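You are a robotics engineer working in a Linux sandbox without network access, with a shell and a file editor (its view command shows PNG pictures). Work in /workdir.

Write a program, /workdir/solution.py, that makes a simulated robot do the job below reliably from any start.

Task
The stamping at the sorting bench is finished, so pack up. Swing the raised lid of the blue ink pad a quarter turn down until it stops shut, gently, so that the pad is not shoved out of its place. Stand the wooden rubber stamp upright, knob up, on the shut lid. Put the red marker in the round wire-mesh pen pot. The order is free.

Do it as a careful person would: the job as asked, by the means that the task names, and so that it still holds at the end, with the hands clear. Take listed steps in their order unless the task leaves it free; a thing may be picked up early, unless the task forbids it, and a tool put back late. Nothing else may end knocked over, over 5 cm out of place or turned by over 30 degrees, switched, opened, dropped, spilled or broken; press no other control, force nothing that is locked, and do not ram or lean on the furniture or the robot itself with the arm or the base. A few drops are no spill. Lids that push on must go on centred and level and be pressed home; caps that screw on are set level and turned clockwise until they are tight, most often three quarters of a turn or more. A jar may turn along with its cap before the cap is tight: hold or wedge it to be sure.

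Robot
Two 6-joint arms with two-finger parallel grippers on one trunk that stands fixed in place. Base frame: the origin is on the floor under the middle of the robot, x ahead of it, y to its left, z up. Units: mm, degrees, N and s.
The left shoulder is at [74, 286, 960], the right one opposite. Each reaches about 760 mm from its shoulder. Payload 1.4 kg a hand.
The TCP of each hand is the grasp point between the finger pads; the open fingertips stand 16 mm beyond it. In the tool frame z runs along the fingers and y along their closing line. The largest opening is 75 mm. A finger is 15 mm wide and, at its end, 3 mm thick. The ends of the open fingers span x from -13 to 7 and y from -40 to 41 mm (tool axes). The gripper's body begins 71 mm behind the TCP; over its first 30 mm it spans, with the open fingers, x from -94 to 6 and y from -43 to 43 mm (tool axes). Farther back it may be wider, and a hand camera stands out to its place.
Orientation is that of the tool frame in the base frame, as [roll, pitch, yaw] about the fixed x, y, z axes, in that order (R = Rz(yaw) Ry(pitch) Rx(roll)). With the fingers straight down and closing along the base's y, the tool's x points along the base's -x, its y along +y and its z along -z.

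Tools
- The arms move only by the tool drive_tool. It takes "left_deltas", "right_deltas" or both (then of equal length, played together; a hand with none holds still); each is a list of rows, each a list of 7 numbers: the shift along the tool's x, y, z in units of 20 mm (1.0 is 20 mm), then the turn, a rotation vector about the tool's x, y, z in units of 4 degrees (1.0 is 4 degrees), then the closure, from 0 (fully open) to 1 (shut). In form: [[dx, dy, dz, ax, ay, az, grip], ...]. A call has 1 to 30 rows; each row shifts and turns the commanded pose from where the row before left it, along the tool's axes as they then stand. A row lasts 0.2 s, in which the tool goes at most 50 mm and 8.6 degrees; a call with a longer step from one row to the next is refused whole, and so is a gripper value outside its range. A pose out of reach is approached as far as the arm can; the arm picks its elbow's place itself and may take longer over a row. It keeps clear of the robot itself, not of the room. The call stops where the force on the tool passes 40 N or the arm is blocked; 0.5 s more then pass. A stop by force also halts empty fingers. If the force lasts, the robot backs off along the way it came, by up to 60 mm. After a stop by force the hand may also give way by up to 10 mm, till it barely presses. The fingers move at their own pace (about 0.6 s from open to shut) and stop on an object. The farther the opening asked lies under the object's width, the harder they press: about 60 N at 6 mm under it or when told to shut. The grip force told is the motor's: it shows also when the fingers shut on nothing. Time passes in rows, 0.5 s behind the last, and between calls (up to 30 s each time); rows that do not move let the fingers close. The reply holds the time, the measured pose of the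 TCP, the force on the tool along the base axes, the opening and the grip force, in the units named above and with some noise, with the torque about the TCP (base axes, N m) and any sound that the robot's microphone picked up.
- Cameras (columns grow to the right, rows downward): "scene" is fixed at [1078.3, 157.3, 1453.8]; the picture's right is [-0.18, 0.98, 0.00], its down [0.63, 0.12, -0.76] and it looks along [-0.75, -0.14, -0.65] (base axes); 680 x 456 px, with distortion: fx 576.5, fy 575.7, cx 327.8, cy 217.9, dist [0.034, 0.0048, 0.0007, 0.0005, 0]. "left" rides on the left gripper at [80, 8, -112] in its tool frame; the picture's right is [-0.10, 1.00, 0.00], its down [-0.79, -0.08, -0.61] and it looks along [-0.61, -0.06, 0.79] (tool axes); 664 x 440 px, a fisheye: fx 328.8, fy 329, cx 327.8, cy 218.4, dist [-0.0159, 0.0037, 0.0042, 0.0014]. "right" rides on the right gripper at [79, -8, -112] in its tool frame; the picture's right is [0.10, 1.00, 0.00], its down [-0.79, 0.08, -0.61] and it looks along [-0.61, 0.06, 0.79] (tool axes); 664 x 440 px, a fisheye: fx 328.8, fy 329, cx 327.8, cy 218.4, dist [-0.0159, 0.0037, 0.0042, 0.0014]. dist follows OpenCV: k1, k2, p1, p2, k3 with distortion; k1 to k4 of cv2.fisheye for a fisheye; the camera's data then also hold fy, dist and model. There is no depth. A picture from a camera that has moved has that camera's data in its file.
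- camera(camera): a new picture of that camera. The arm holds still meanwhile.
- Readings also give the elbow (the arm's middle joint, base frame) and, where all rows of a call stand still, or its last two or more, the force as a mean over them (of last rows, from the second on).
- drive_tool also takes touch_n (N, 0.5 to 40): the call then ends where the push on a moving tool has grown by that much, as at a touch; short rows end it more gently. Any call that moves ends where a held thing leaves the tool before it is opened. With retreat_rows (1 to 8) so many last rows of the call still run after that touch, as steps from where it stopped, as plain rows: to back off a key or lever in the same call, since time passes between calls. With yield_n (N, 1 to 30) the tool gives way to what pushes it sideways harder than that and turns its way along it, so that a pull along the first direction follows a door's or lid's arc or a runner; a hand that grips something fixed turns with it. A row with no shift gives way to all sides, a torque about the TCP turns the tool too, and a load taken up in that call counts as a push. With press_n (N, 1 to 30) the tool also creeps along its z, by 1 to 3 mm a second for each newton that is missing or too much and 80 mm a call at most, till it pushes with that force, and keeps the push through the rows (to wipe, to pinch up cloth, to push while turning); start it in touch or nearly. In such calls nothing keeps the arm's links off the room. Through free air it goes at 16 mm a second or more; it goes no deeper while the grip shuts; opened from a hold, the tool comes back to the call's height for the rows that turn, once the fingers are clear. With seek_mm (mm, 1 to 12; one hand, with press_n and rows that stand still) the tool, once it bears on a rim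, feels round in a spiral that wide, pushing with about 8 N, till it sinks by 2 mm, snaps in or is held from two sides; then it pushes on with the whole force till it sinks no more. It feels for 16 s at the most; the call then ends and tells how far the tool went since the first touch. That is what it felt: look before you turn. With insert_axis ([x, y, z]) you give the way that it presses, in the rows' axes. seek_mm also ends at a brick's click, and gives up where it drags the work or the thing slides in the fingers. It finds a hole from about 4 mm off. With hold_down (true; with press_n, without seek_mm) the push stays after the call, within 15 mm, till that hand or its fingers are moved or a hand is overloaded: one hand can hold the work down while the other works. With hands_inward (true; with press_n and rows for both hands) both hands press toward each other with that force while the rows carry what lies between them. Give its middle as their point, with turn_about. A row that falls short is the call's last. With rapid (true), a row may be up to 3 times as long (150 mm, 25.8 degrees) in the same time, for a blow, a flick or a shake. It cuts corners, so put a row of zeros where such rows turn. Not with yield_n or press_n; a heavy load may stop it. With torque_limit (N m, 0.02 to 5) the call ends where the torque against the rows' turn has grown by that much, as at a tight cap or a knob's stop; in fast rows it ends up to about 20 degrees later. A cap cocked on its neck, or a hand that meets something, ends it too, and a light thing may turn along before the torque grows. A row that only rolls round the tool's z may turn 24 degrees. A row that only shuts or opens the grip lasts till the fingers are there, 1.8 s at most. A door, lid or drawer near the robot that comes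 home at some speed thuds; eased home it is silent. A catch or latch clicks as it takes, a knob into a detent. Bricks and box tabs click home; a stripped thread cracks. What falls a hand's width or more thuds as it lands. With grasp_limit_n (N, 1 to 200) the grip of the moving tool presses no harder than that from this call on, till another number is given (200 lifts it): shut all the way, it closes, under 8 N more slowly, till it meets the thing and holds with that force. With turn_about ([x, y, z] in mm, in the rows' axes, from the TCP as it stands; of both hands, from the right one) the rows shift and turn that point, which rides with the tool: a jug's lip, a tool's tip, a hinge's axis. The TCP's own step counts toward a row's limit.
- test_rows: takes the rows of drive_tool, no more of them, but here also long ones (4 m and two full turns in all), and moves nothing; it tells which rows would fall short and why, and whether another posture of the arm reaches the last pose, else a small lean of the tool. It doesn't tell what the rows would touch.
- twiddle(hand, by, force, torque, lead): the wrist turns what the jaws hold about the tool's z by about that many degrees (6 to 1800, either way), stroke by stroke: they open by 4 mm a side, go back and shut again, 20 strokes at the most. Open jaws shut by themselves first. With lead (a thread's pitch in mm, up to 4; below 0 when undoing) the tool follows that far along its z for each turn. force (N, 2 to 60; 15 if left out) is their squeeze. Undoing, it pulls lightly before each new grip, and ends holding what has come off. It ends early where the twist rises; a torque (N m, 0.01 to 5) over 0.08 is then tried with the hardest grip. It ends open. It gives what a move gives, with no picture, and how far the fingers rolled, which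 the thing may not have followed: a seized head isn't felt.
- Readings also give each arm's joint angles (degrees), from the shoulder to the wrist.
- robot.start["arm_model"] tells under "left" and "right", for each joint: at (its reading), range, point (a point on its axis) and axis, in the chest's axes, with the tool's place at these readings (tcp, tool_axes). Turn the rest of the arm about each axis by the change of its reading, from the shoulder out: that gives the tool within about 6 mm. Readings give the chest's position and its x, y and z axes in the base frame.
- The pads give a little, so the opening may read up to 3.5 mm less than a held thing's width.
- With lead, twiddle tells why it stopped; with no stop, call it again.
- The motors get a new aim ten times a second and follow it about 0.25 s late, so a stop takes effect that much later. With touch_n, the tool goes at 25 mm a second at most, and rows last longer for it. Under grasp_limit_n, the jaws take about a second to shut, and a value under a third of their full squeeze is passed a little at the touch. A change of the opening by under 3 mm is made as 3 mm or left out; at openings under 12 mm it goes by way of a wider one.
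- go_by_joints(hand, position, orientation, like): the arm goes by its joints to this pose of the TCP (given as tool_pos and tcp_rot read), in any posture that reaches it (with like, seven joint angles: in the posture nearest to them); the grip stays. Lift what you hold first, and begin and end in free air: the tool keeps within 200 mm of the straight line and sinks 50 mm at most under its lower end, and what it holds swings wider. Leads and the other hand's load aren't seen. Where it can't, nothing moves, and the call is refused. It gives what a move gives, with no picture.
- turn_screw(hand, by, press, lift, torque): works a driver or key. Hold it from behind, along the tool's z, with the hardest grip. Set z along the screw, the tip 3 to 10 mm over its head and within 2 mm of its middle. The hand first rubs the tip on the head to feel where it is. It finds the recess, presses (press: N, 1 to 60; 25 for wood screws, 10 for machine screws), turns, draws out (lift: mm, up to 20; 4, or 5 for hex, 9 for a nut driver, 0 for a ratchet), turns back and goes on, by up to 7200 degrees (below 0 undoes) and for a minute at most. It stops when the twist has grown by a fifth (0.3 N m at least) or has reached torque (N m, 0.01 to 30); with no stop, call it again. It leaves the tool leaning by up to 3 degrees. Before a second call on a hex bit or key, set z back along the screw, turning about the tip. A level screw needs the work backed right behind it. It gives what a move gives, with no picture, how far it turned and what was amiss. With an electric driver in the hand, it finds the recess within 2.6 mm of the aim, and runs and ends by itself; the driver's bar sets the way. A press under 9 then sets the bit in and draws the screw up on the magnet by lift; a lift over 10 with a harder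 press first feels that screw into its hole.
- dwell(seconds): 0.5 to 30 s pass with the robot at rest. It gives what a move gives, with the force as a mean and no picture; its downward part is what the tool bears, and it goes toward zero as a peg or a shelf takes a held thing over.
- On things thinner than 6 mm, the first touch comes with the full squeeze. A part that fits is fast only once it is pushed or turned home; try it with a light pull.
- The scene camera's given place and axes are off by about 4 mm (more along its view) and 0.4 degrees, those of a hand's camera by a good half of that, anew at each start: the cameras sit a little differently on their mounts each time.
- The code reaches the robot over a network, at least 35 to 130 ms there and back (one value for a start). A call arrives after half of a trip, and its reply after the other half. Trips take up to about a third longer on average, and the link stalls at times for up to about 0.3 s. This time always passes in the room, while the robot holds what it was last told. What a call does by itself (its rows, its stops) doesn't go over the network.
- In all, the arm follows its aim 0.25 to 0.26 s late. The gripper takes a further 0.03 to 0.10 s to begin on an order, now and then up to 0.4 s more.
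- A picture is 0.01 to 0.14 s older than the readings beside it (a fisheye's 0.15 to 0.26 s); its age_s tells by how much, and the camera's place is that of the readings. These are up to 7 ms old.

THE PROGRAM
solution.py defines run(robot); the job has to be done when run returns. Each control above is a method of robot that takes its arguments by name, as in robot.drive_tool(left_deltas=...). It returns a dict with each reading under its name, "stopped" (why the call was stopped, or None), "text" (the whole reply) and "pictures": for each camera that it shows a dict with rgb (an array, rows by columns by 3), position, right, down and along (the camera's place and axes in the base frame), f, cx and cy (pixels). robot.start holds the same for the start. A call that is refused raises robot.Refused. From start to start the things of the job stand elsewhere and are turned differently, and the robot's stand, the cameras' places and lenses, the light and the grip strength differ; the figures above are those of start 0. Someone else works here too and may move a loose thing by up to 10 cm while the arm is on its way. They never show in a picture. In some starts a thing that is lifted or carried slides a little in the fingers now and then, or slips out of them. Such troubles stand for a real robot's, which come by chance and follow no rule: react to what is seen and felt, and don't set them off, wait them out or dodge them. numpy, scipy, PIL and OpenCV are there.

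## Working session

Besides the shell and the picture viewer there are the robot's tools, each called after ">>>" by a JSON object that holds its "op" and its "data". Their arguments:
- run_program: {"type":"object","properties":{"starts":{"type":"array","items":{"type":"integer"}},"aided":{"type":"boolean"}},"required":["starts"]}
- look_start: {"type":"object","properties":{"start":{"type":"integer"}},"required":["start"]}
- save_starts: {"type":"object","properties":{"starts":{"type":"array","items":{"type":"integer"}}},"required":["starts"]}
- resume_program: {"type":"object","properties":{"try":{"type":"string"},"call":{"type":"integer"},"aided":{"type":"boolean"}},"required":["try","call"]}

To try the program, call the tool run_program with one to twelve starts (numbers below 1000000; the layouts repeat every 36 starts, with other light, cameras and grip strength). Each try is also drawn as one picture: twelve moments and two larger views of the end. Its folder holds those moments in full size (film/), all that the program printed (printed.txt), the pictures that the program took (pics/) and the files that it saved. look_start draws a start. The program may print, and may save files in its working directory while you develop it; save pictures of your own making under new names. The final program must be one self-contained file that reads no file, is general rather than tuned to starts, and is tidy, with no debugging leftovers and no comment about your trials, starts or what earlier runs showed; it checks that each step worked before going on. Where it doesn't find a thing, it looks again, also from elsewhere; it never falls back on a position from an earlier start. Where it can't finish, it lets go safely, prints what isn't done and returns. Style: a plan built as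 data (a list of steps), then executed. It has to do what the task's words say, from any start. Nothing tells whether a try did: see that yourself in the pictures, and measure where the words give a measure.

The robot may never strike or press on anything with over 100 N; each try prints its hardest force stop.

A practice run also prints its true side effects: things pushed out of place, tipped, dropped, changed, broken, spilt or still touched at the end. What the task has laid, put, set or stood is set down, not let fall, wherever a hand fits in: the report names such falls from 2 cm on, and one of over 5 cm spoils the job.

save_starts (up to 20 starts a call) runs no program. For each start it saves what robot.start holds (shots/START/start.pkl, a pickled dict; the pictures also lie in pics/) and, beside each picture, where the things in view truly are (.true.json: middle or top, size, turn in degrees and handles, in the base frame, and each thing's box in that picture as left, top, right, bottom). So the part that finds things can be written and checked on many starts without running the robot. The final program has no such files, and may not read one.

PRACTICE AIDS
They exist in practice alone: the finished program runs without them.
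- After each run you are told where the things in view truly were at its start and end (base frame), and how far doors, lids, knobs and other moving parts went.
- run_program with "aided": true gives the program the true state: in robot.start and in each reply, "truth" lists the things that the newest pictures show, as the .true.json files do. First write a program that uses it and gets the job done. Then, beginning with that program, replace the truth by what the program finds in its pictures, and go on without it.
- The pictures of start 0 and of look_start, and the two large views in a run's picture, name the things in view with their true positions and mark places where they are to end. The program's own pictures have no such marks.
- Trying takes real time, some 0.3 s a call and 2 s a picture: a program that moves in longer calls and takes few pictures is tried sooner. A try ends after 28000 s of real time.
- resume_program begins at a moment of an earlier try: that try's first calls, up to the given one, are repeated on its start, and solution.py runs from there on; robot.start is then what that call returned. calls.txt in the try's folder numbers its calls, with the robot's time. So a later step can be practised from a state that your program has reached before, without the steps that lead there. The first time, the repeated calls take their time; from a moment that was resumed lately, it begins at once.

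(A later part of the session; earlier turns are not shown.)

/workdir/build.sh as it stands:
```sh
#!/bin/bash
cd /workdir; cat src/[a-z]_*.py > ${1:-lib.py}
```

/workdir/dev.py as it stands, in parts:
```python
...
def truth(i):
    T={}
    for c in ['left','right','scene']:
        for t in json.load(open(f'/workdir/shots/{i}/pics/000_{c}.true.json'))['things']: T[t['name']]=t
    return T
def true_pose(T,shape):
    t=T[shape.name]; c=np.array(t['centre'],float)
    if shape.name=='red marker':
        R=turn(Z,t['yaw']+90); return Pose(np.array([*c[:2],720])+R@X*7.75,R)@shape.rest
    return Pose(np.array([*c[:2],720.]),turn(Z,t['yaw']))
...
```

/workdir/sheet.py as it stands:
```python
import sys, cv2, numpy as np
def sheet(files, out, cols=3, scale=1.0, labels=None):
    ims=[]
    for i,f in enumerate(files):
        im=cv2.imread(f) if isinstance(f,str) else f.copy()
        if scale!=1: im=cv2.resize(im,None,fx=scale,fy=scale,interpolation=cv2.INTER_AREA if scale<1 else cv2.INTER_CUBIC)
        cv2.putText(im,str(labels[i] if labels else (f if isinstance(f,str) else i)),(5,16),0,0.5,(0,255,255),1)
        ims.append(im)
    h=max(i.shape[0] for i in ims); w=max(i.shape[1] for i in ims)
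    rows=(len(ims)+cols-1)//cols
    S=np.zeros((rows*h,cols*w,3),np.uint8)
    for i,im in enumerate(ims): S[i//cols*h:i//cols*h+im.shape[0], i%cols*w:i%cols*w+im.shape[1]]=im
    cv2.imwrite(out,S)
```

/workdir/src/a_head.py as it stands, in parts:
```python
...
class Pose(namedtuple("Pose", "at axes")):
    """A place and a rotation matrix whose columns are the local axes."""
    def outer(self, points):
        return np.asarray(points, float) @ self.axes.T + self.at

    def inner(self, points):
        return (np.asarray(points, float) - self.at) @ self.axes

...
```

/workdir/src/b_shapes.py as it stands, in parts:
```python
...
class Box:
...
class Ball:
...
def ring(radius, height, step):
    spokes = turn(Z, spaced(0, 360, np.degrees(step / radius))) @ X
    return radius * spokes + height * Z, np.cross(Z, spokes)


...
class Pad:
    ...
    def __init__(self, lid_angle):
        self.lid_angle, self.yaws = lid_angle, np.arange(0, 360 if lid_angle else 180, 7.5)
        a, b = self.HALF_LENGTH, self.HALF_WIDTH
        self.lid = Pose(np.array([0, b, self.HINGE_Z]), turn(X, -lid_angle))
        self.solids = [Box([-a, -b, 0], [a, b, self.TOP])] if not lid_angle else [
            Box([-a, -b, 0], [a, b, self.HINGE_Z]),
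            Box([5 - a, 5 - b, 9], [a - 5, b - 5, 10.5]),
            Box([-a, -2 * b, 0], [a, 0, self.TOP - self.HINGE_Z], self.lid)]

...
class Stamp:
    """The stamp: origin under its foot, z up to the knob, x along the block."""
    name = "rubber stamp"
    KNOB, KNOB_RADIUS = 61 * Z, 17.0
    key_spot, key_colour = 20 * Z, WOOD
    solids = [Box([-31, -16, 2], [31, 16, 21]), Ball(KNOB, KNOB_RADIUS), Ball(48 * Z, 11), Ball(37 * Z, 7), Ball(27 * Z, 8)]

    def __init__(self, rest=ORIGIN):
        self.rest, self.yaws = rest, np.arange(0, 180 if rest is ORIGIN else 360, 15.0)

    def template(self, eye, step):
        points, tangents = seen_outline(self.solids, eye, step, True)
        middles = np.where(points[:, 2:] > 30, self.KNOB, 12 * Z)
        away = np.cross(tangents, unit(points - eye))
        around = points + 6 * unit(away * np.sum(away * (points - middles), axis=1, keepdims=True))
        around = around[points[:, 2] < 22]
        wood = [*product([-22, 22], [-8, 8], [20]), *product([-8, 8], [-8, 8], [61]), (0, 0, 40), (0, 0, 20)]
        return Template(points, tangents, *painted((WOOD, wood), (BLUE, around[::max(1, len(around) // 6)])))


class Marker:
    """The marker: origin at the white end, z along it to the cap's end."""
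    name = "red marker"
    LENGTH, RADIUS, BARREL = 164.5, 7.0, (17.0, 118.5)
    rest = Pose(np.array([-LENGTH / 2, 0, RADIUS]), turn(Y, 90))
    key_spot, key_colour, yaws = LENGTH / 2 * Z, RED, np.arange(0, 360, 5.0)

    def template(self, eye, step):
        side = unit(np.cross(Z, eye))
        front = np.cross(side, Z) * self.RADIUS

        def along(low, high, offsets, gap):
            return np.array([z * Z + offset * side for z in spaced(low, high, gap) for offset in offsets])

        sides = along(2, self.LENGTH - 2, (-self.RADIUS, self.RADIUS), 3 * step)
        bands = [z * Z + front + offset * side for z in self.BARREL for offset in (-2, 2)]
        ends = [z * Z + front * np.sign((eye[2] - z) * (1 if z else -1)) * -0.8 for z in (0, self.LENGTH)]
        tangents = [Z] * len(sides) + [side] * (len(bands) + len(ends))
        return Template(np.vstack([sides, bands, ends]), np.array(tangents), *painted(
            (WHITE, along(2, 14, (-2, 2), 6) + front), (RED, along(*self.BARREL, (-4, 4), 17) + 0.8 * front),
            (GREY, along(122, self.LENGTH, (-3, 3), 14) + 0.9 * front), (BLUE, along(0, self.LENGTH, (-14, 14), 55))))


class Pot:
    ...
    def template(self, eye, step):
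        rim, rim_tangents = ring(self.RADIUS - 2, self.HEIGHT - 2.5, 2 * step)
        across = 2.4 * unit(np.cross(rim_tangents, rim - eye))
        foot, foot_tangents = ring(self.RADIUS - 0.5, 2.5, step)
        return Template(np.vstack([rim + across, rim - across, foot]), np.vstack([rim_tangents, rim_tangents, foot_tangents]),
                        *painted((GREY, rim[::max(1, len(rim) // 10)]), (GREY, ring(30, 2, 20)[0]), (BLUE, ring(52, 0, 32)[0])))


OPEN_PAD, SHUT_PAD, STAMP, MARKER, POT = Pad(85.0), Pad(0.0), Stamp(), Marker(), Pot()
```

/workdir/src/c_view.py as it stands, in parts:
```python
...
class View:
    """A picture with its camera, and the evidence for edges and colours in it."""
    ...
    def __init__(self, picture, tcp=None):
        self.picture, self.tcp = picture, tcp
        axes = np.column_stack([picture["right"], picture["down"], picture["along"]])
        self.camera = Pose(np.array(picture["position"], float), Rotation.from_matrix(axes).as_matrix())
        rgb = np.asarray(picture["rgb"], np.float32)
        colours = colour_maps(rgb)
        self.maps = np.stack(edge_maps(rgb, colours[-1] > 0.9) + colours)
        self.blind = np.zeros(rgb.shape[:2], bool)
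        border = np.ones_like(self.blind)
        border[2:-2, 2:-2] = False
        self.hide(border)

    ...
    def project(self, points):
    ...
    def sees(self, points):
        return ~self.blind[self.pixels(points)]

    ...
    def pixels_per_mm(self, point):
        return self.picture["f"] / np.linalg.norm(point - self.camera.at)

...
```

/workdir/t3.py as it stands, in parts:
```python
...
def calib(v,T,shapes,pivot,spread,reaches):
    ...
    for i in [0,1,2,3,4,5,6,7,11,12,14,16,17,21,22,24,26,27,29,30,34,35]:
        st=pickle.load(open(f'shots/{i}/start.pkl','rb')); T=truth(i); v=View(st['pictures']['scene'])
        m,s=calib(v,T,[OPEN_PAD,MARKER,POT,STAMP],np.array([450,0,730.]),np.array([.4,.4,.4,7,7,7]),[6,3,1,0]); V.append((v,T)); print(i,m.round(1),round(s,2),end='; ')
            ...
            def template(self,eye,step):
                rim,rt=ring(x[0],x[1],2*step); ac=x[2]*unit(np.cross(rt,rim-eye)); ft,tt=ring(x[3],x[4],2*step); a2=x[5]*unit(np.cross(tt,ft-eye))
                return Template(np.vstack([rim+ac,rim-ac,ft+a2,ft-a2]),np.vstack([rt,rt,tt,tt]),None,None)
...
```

```bash
cd /workdir; python3 - <<'E'
import re
s=open('src/b_shapes.py').read()
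s=s.replace("""            Box([-a, -b, 0], [a, b, self.HINGE_Z]),
            Box([5 - a, 5 - b, 9], [a - 5, b - 5, 10.5]),
            Box([-a, -2 * b, 0], [a, 0, self.TOP - self.HINGE_Z], self.lid)]""","""            Box([-a, -b, 5], [a, b, 7]),
            Box([5.5 - a, 4.5 - b, 8.8], [a - 5.5, b - 4.5, 10]),
            Box([0.5 - a, 0.5 - 2 * b, 0], [a - 0.5, -1, 7.5], self.lid)]""")
s=s.replace("""    KNOB, KNOB_RADIUS = 61 * Z, 17.0""","""    KNOB, KNOB_RADIUS = 60.5 * Z, 16.3""")
s=s.replace("Box([-31, -16, 2], [31, 16, 21])","Box([-30, -15, 3], [30, 15, 16])").replace("Ball(48 * Z, 11), Ball(37 * Z, 7), Ball(27 * Z, 8)","Ball(47 * Z, 11), Ball(36 * Z, 7), Ball(25 * Z, 8)")
s=s.replace("[-22, 22], [-8, 8], [20])","[-22, 22], [-8, 8], [16])").replace("(17.0, 118.5)","(20.0, 118.5)")
s=s.replace("ring(self.RADIUS - 2, self.HEIGHT - 2.5, 2 * step)","ring(self.RADIUS - 1.5, self.HEIGHT - 2, 2 * step)")
s=s.replace("""        foot, foot_tangents = ring(self.RADIUS - 0.5, 2.5, step)
""","""        foot, foot_tangents = ring(self.RADIUS, 1.5, step)
        foot[foot @ eye < self.RADIUS ** 2, 2] = 8
""")
open('src/b_shapes.py','w').write(s)
E
./build.sh; cat > t4.py <<'E'
from t3 import *
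L=pickle.load(open('runs/003_start0/log.pkl','rb')); T=truth(0)
ims=[]
for r in L:
    for c,p in r['pictures'].items():
        if c=='scene': continue
        v=View(p); off=np.array([79,-8,-112] if c=='right' else [80,8,-112])
        B=np.column_stack([p['right'],p['down'],p['along']]); sg=1 if c=='right' else -1
        Ct=Rotation.from_matrix(np.column_stack([[.1*sg,1,0],[-.79,.08*sg,-.61],[-.61,.06*sg,.79]])).as_matrix()
        Rt=B@Ct.T; tcp=p['position']-Rt@off
        sh=[s for s in [OPEN_PAD,STAMP,MARKER,POT] if v.sees(true_pose(T,s).outer(s.key_spot))]
        best=None
        cam0=v.camera
        m,s=calib(v,T,sh,tcp,np.array([2.5,2.5,2.5,5,5,5]),[14,8,4,2,1,0])
        print(c,tcp.round(),Rotation.from_matrix(Rt).as_euler('xyz',degrees=True).round(),'rot base',m[:3].round(1),'tool',(Rt.T@m[:3]).round(1),'pos',m[3:].round(1),round(s,2),len(sh))
        im=np.ascontiguousarray(p['rgb'][:,:,::-1])
        for s in sh:
            q=true_pose(T,s); u,w=v.project(q.outer(s.template(q.inner(v.camera.at),3).points))
            for a,b in zip(u,w): cv2.circle(im,(int(a+.5),int(b+.5)),0,(0,255,0),-1)
        v.camera=cam0; w_=75 if len(ims) not in (10,11,12) else 0
        for side in (-1,1):
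            pts=np.array([[x,side*(w_/2+y),z] for x,y,z in [(7,0,16),(-13,0,16),(7,3,16),(8,0,-65),(8,30,-65),(-60,0,-65)]])
            u,w=v.project(pts@Rt.T+tcp)
            for k,(a,b) in enumerate(zip(u,w)): cv2.circle(im,(int(a+.5),int(b+.5)),2,(0,0,255),-1); cv2.putText(im,str(k),(int(a)+3,int(b)),0,.35,(0,255,255))
        ims.append(im)
sheet([ims[k] for k in [1,3,6,7,11,15]],'v/h.png',3)
E
python3 t4.py
```

```text
right [ 398. -201.  953.] [180.   0. 180.] rot base [-1.6 -0.3  3. ] tool [ 1.6 -0.3 -3. ] pos [ 3.1 -0.1 -1.8] 0.6 4
right [ 478. -199.  904.] [180.   0. 180.] rot base [-1.3 -0.5  3.3] tool [ 1.3 -0.5 -3.3] pos [ 4.4  3.3 -1.6] 0.68 3
right [ 483. -182.  867.] [180.   1. 180.] rot base [-1.5 -0.7  3. ] tool [ 1.5 -0.6 -3.1] pos [ 4.1  1.3 -1.6] 0.62 3
right [ 528. -208.  853.] [ 180.    1. -164.] rot base [-1.6 -0.7  2.9] tool [ 1.7 -0.2 -2.9] pos [ 4.8  5.3 -2.8] 0.58 3
right [ 525. -207.  843.] [-180.   -0.  137.] rot base [-0.3  0.5  3.8] tool [ 0.6  0.2 -3.8] pos [ 2.  -0.4 -1.9] 0.52 3
right [ 442. -117.  852.] [ 179.   -0. -114.] rot base [-1.8 -0.7  2.5] tool [ 1.4  1.4 -2.5] pos [ 2.8  4.5 -0.4] 0.45 4
right [ 442. -116.  854.] [-180.   -0.   97.] rot base [-1.6 -1.   3.8] tool [-0.8 -1.7 -3.7] pos [-0.5 -2.  -2.7] 0.46 2
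right [ 477. -126.  853.] [-180.   29.  166.] rot base [-2.7 -0.   2.1] tool [ 1.2 -0.7 -3.1] pos [ 2.7 -0.7  1.3] 0.59 3
right [ 477. -124.  860.] [180.  -6. 166.] rot base [-1.4 -1.2  3.5] tool [ 1.5 -1.5 -3.3] pos [ 3.8  2.3 -2.8] 0.5 3
right [490. -65. 855.] [180.  12. 167.] rot base [-2.1 -0.5  2.8] tool [ 1.4 -0.9 -3.2] pos [ 3.6  0.2 -1.4] 0.69 3
right [451. -16. 842.] [-180.   12.  167.] rot base [-2.3 -0.6  2.9] tool [ 1.4 -1.1 -3.2] pos [ 4.2 -0.8 -1.5] 0.68 3
right [469. -17. 785.] [179.  13. 166.] rot base [-2.4 -0.8  2.9] tool [ 1.4 -1.3 -3.3] pos [ 2.7  1.7 -0.4] 0.61 3
right [466. -18. 782.] [180.  13. 166.] rot base [-2.1 -1.   2.9] tool [ 1.1 -1.5 -3.2] pos [ 4.2  1.1 -1.7] 0.6 3
left [419.  92. 961.] [ 180.    1. -180.] rot base [-1.7 -0.2  4.3] tool [ 1.7 -0.2 -4.4] pos [ 0.3 -4.2 -3.1] 0.67 4
left [447.  80. 927.] [ 180.    1. -180.] rot base [-1.6  0.   4.3] tool [ 1.6  0.  -4.3] pos [-0.1 -3.4 -3.2] 0.68 4
left [447.  80. 924.] [ 180.    1. -180.] rot base [-1.6  0.1  4.3] tool [ 1.6  0.1 -4.3] pos [ 0.4 -3.4 -3.1] 0.68 4
left [330. 226. 990.] [-179.   45. -180.] rot base [-4.5  0.2  1.4] tool [ 2.2  0.2 -4.1] pos [ 1.4 -6.5  2.2] 0.62 3
left [291. 284. 984.] [-179.   64. -179.] rot base [-4.9 -1.3 -0. ] tool [ 2.2 -1.3 -4.4] pos [-0.9  5.1  2.7] 0.36 3
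```

View /workdir/v/h.png

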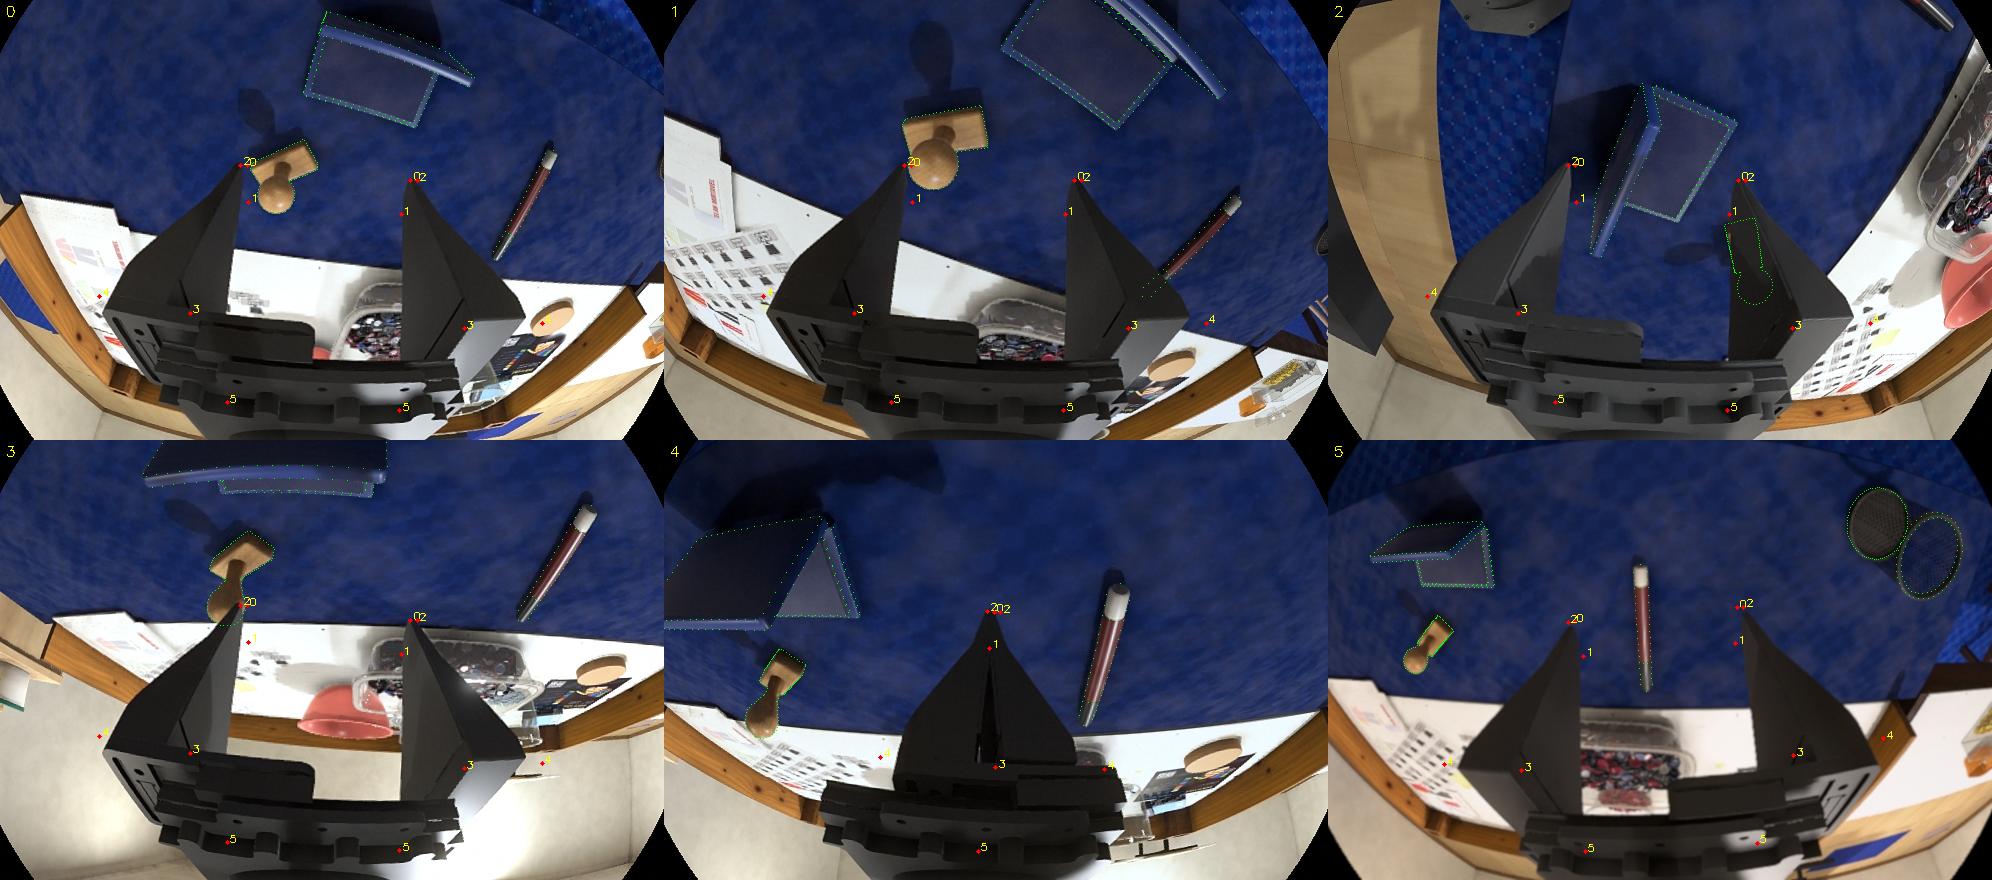

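```bash
cd /workdir; cat > t5.py <<'E'
from dev import *
from scipy.optimize import least_squares
def back(v,u,w,z):
    return least_squares(lambda p:np.array(v.project(np.array([p[0],p[1],z])),float)-[u,w],[200.,100.],diff_step=1e-2).x.round()
v=View(pickle.load(open('shots/0/start.pkl','rb'))['pictures']['scene'])
for z in [919,900]: print(z,[back(v,*p,z) for p in [(121,115),(574,162),(560,98)]])
for z in [860,870,850]: print(z,[back(v,*p,z) for p in [(128,143),(565,190)]])
print('bench',[back(v,*p,720) for p in [(2,224),(340,267),(620,305),(655,455),(2,395),(140,420)]])
print('tub',[back(v,*p,785) for p in [(175,406),(325,432)]])
E
python3 t5.py; sed -n 1,14p runs/003_start0/calls.txt | cut -c1-200
python3 -c "
from sheet import *
def crop(f,x,y,r,g=1.8):
    im=cv2.imread(f); im=cv2.copyMakeBorder(im,200,200,200,200,0)
    c=im[y+200-r:y+200+r,x+200-r:x+200+r].astype(np.float32)*g
    return cv2.resize(np.clip(c,0,255).astype(np.uint8),(500,500),interpolation=cv2.INTER_CUBIC)
sheet([crop('shots/20/pics/000_scene.png',335,150,110),crop('shots/31/pics/000_scene.png',345,80,80),crop('shots/3/pics/000_scene.png',430,90,110)],'v/h.png',3)"
```

```text
919 [array([ 240., -380.]), array([246., 406.]), array([ 30., 408.])]
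900 [array([ 211., -399.]), array([216., 414.]), array([ -7., 417.])]
860 [array([ 242., -380.]), array([243., 407.])]
870 [array([ 256., -371.]), array([257., 403.])]
850 [array([ 228., -389.]), array([228., 411.])]
bench [array([ 357., -616.]), array([355.,  45.]), array([356., 515.]), array([619., 508.]), array([ 696., -388.]), array([ 699., -178.])]
tub [array([ 707., -113.]), array([707.,  84.])]
1 1.4 s drive_tool
2 1.5 s camera
3 2.2 s drive_tool
4 3.0 s drive_tool
5 3.0 s test_rows
6 4.4 s drive_tool
7 4.4 s camera
8 5.6 s drive_tool
9 5.7 s camera
10 6.9 s drive_tool
11 7.0 s camera
12 9.4 s drive_tool
13 9.4 s camera
14 13.2 s drive_tool
```

View /workdir/v/h.png

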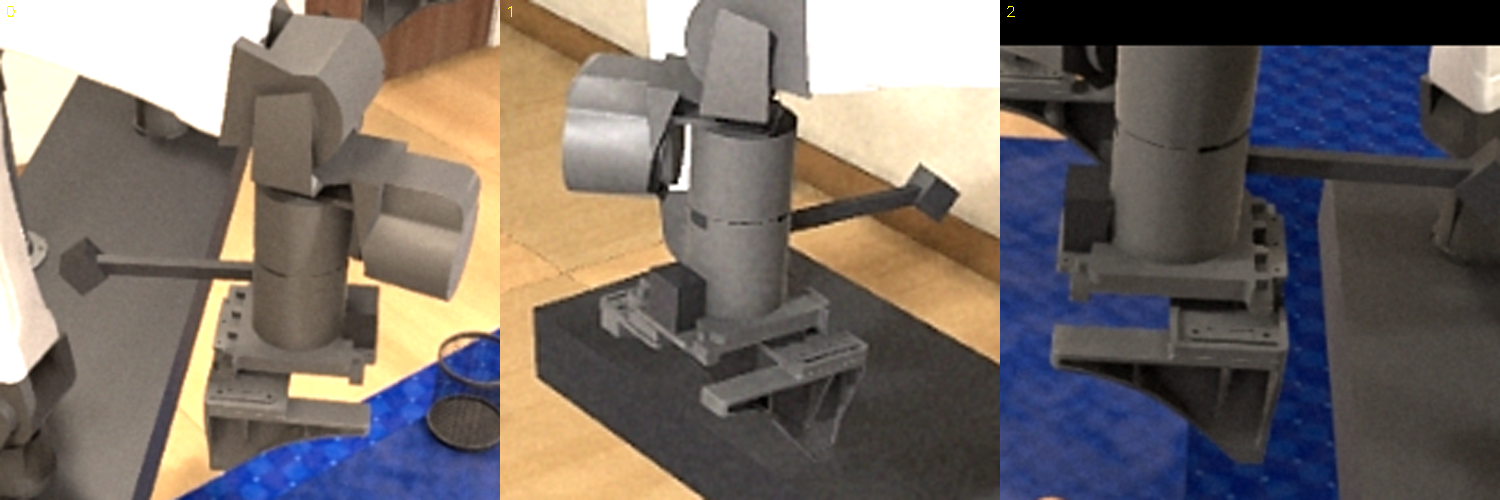

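```bash
cd /workdir; cat > t5.py <<'E'
from dev import *
from scipy.optimize import least_squares
V={i:View(pickle.load(open(f'shots/{i}/start.pkl','rb'))['pictures']['scene']) for i in (0,31,10,20,1)}
def tri(obs):
    r=least_squares(lambda p:np.concatenate([np.array(V[i].project(p),float)-uv for i,uv in obs]),[150.,300.,850],diff_step=1e-2); return r.x.round(),r.fun.round(1)
f=lambda x,y,c,r:((x-612*c)/.9,(y-410*r)/.9)
print(tri([(0,(574,162)),(31,f(1108,1076,1,2)),(1,f(1186,190,1,0))]))
print(tri([(0,(565,190)),(31,f(1108,1102,1,2)),(1,f(1175,224,1,0))]))
print(tri([(0,(121,115)),(20,f(1466,1092,2,2)),(1,f(744,62,1,0))]))
print(tri([(0,(560,98)),(31,f(1186,1034,1,2)),(1,f(1208,118,1,0))]))
E
python3 t5.py
```

```text
(array([177., 429., 879.]), array([ 2.4, -1.9,  1. ,  1. , -2.9,  0.5]))
(array([162., 435., 803.]), array([ 1.9, -0.1,  0. ,  2.5, -2. , -2.2]))
(array([ 162., -427.,  868.]), array([ 1.7,  0.6,  0.9,  1.3, -0.1, -2. ]))
(array([-64., 434., 869.]), array([ 1.5,  1.3,  0.6, -0.3, -1.3, -0.8]))
```

```bash
cd /workdir; cat > t6.py <<'E'
from dev import *
ims=[]
for i,h in [(20,'right'),(31,'left'),(3,'left'),(25,'left'),(10,'right'),(12,'left')]:
    st=pickle.load(open(f'shots/{i}/start.pkl','rb')); v=View(st['pictures']['scene'])
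    P=Pose(np.array(st[h+'_tool_pos']),Rotation.from_euler('xyz',st[h+'_tcp_rot'],degrees=True).as_matrix())
    u,w=v.project(P.outer([-30,0,-70])); r=150*v.pixels_per_mm(P.at); size=620; s=size/2/r
    M=np.array([[s,0,size/2-s*u],[0,s,size/2-s*w]],float)
    im=cv2.warpAffine(np.clip(v.picture['rgb'][:,:,::-1]*1.8,0,255).astype(np.uint8),M,(size,size),flags=cv2.INTER_CUBIC)
    def px(p):
        a,b=v.project(P.outer(p)); return (np.c_[a,b,np.ones(len(a))]@M.T).round().astype(np.int32)
    for sd in (-1,1):
        y=sd*37.5
        cv2.polylines(im,[px([[7,y,16],[-8,y,16],[-50,y,-40],[-94,y,-55],[-94,y,-68],[7,y,-68]])],True,(0,255,0) if sd>0 else (0,255,255),1)
    for p in px([[80,8 if h=='left' else -8,-112],[-44,0,-166],[-44,0,-100],[-84,0,-166]]): cv2.circle(im,tuple(map(int,p)),3,(0,0,255),-1)
    ims.append(im)
sheet(ims,'v/h.png',3)
E
python3 t6.py
```

```text
(no output)
```

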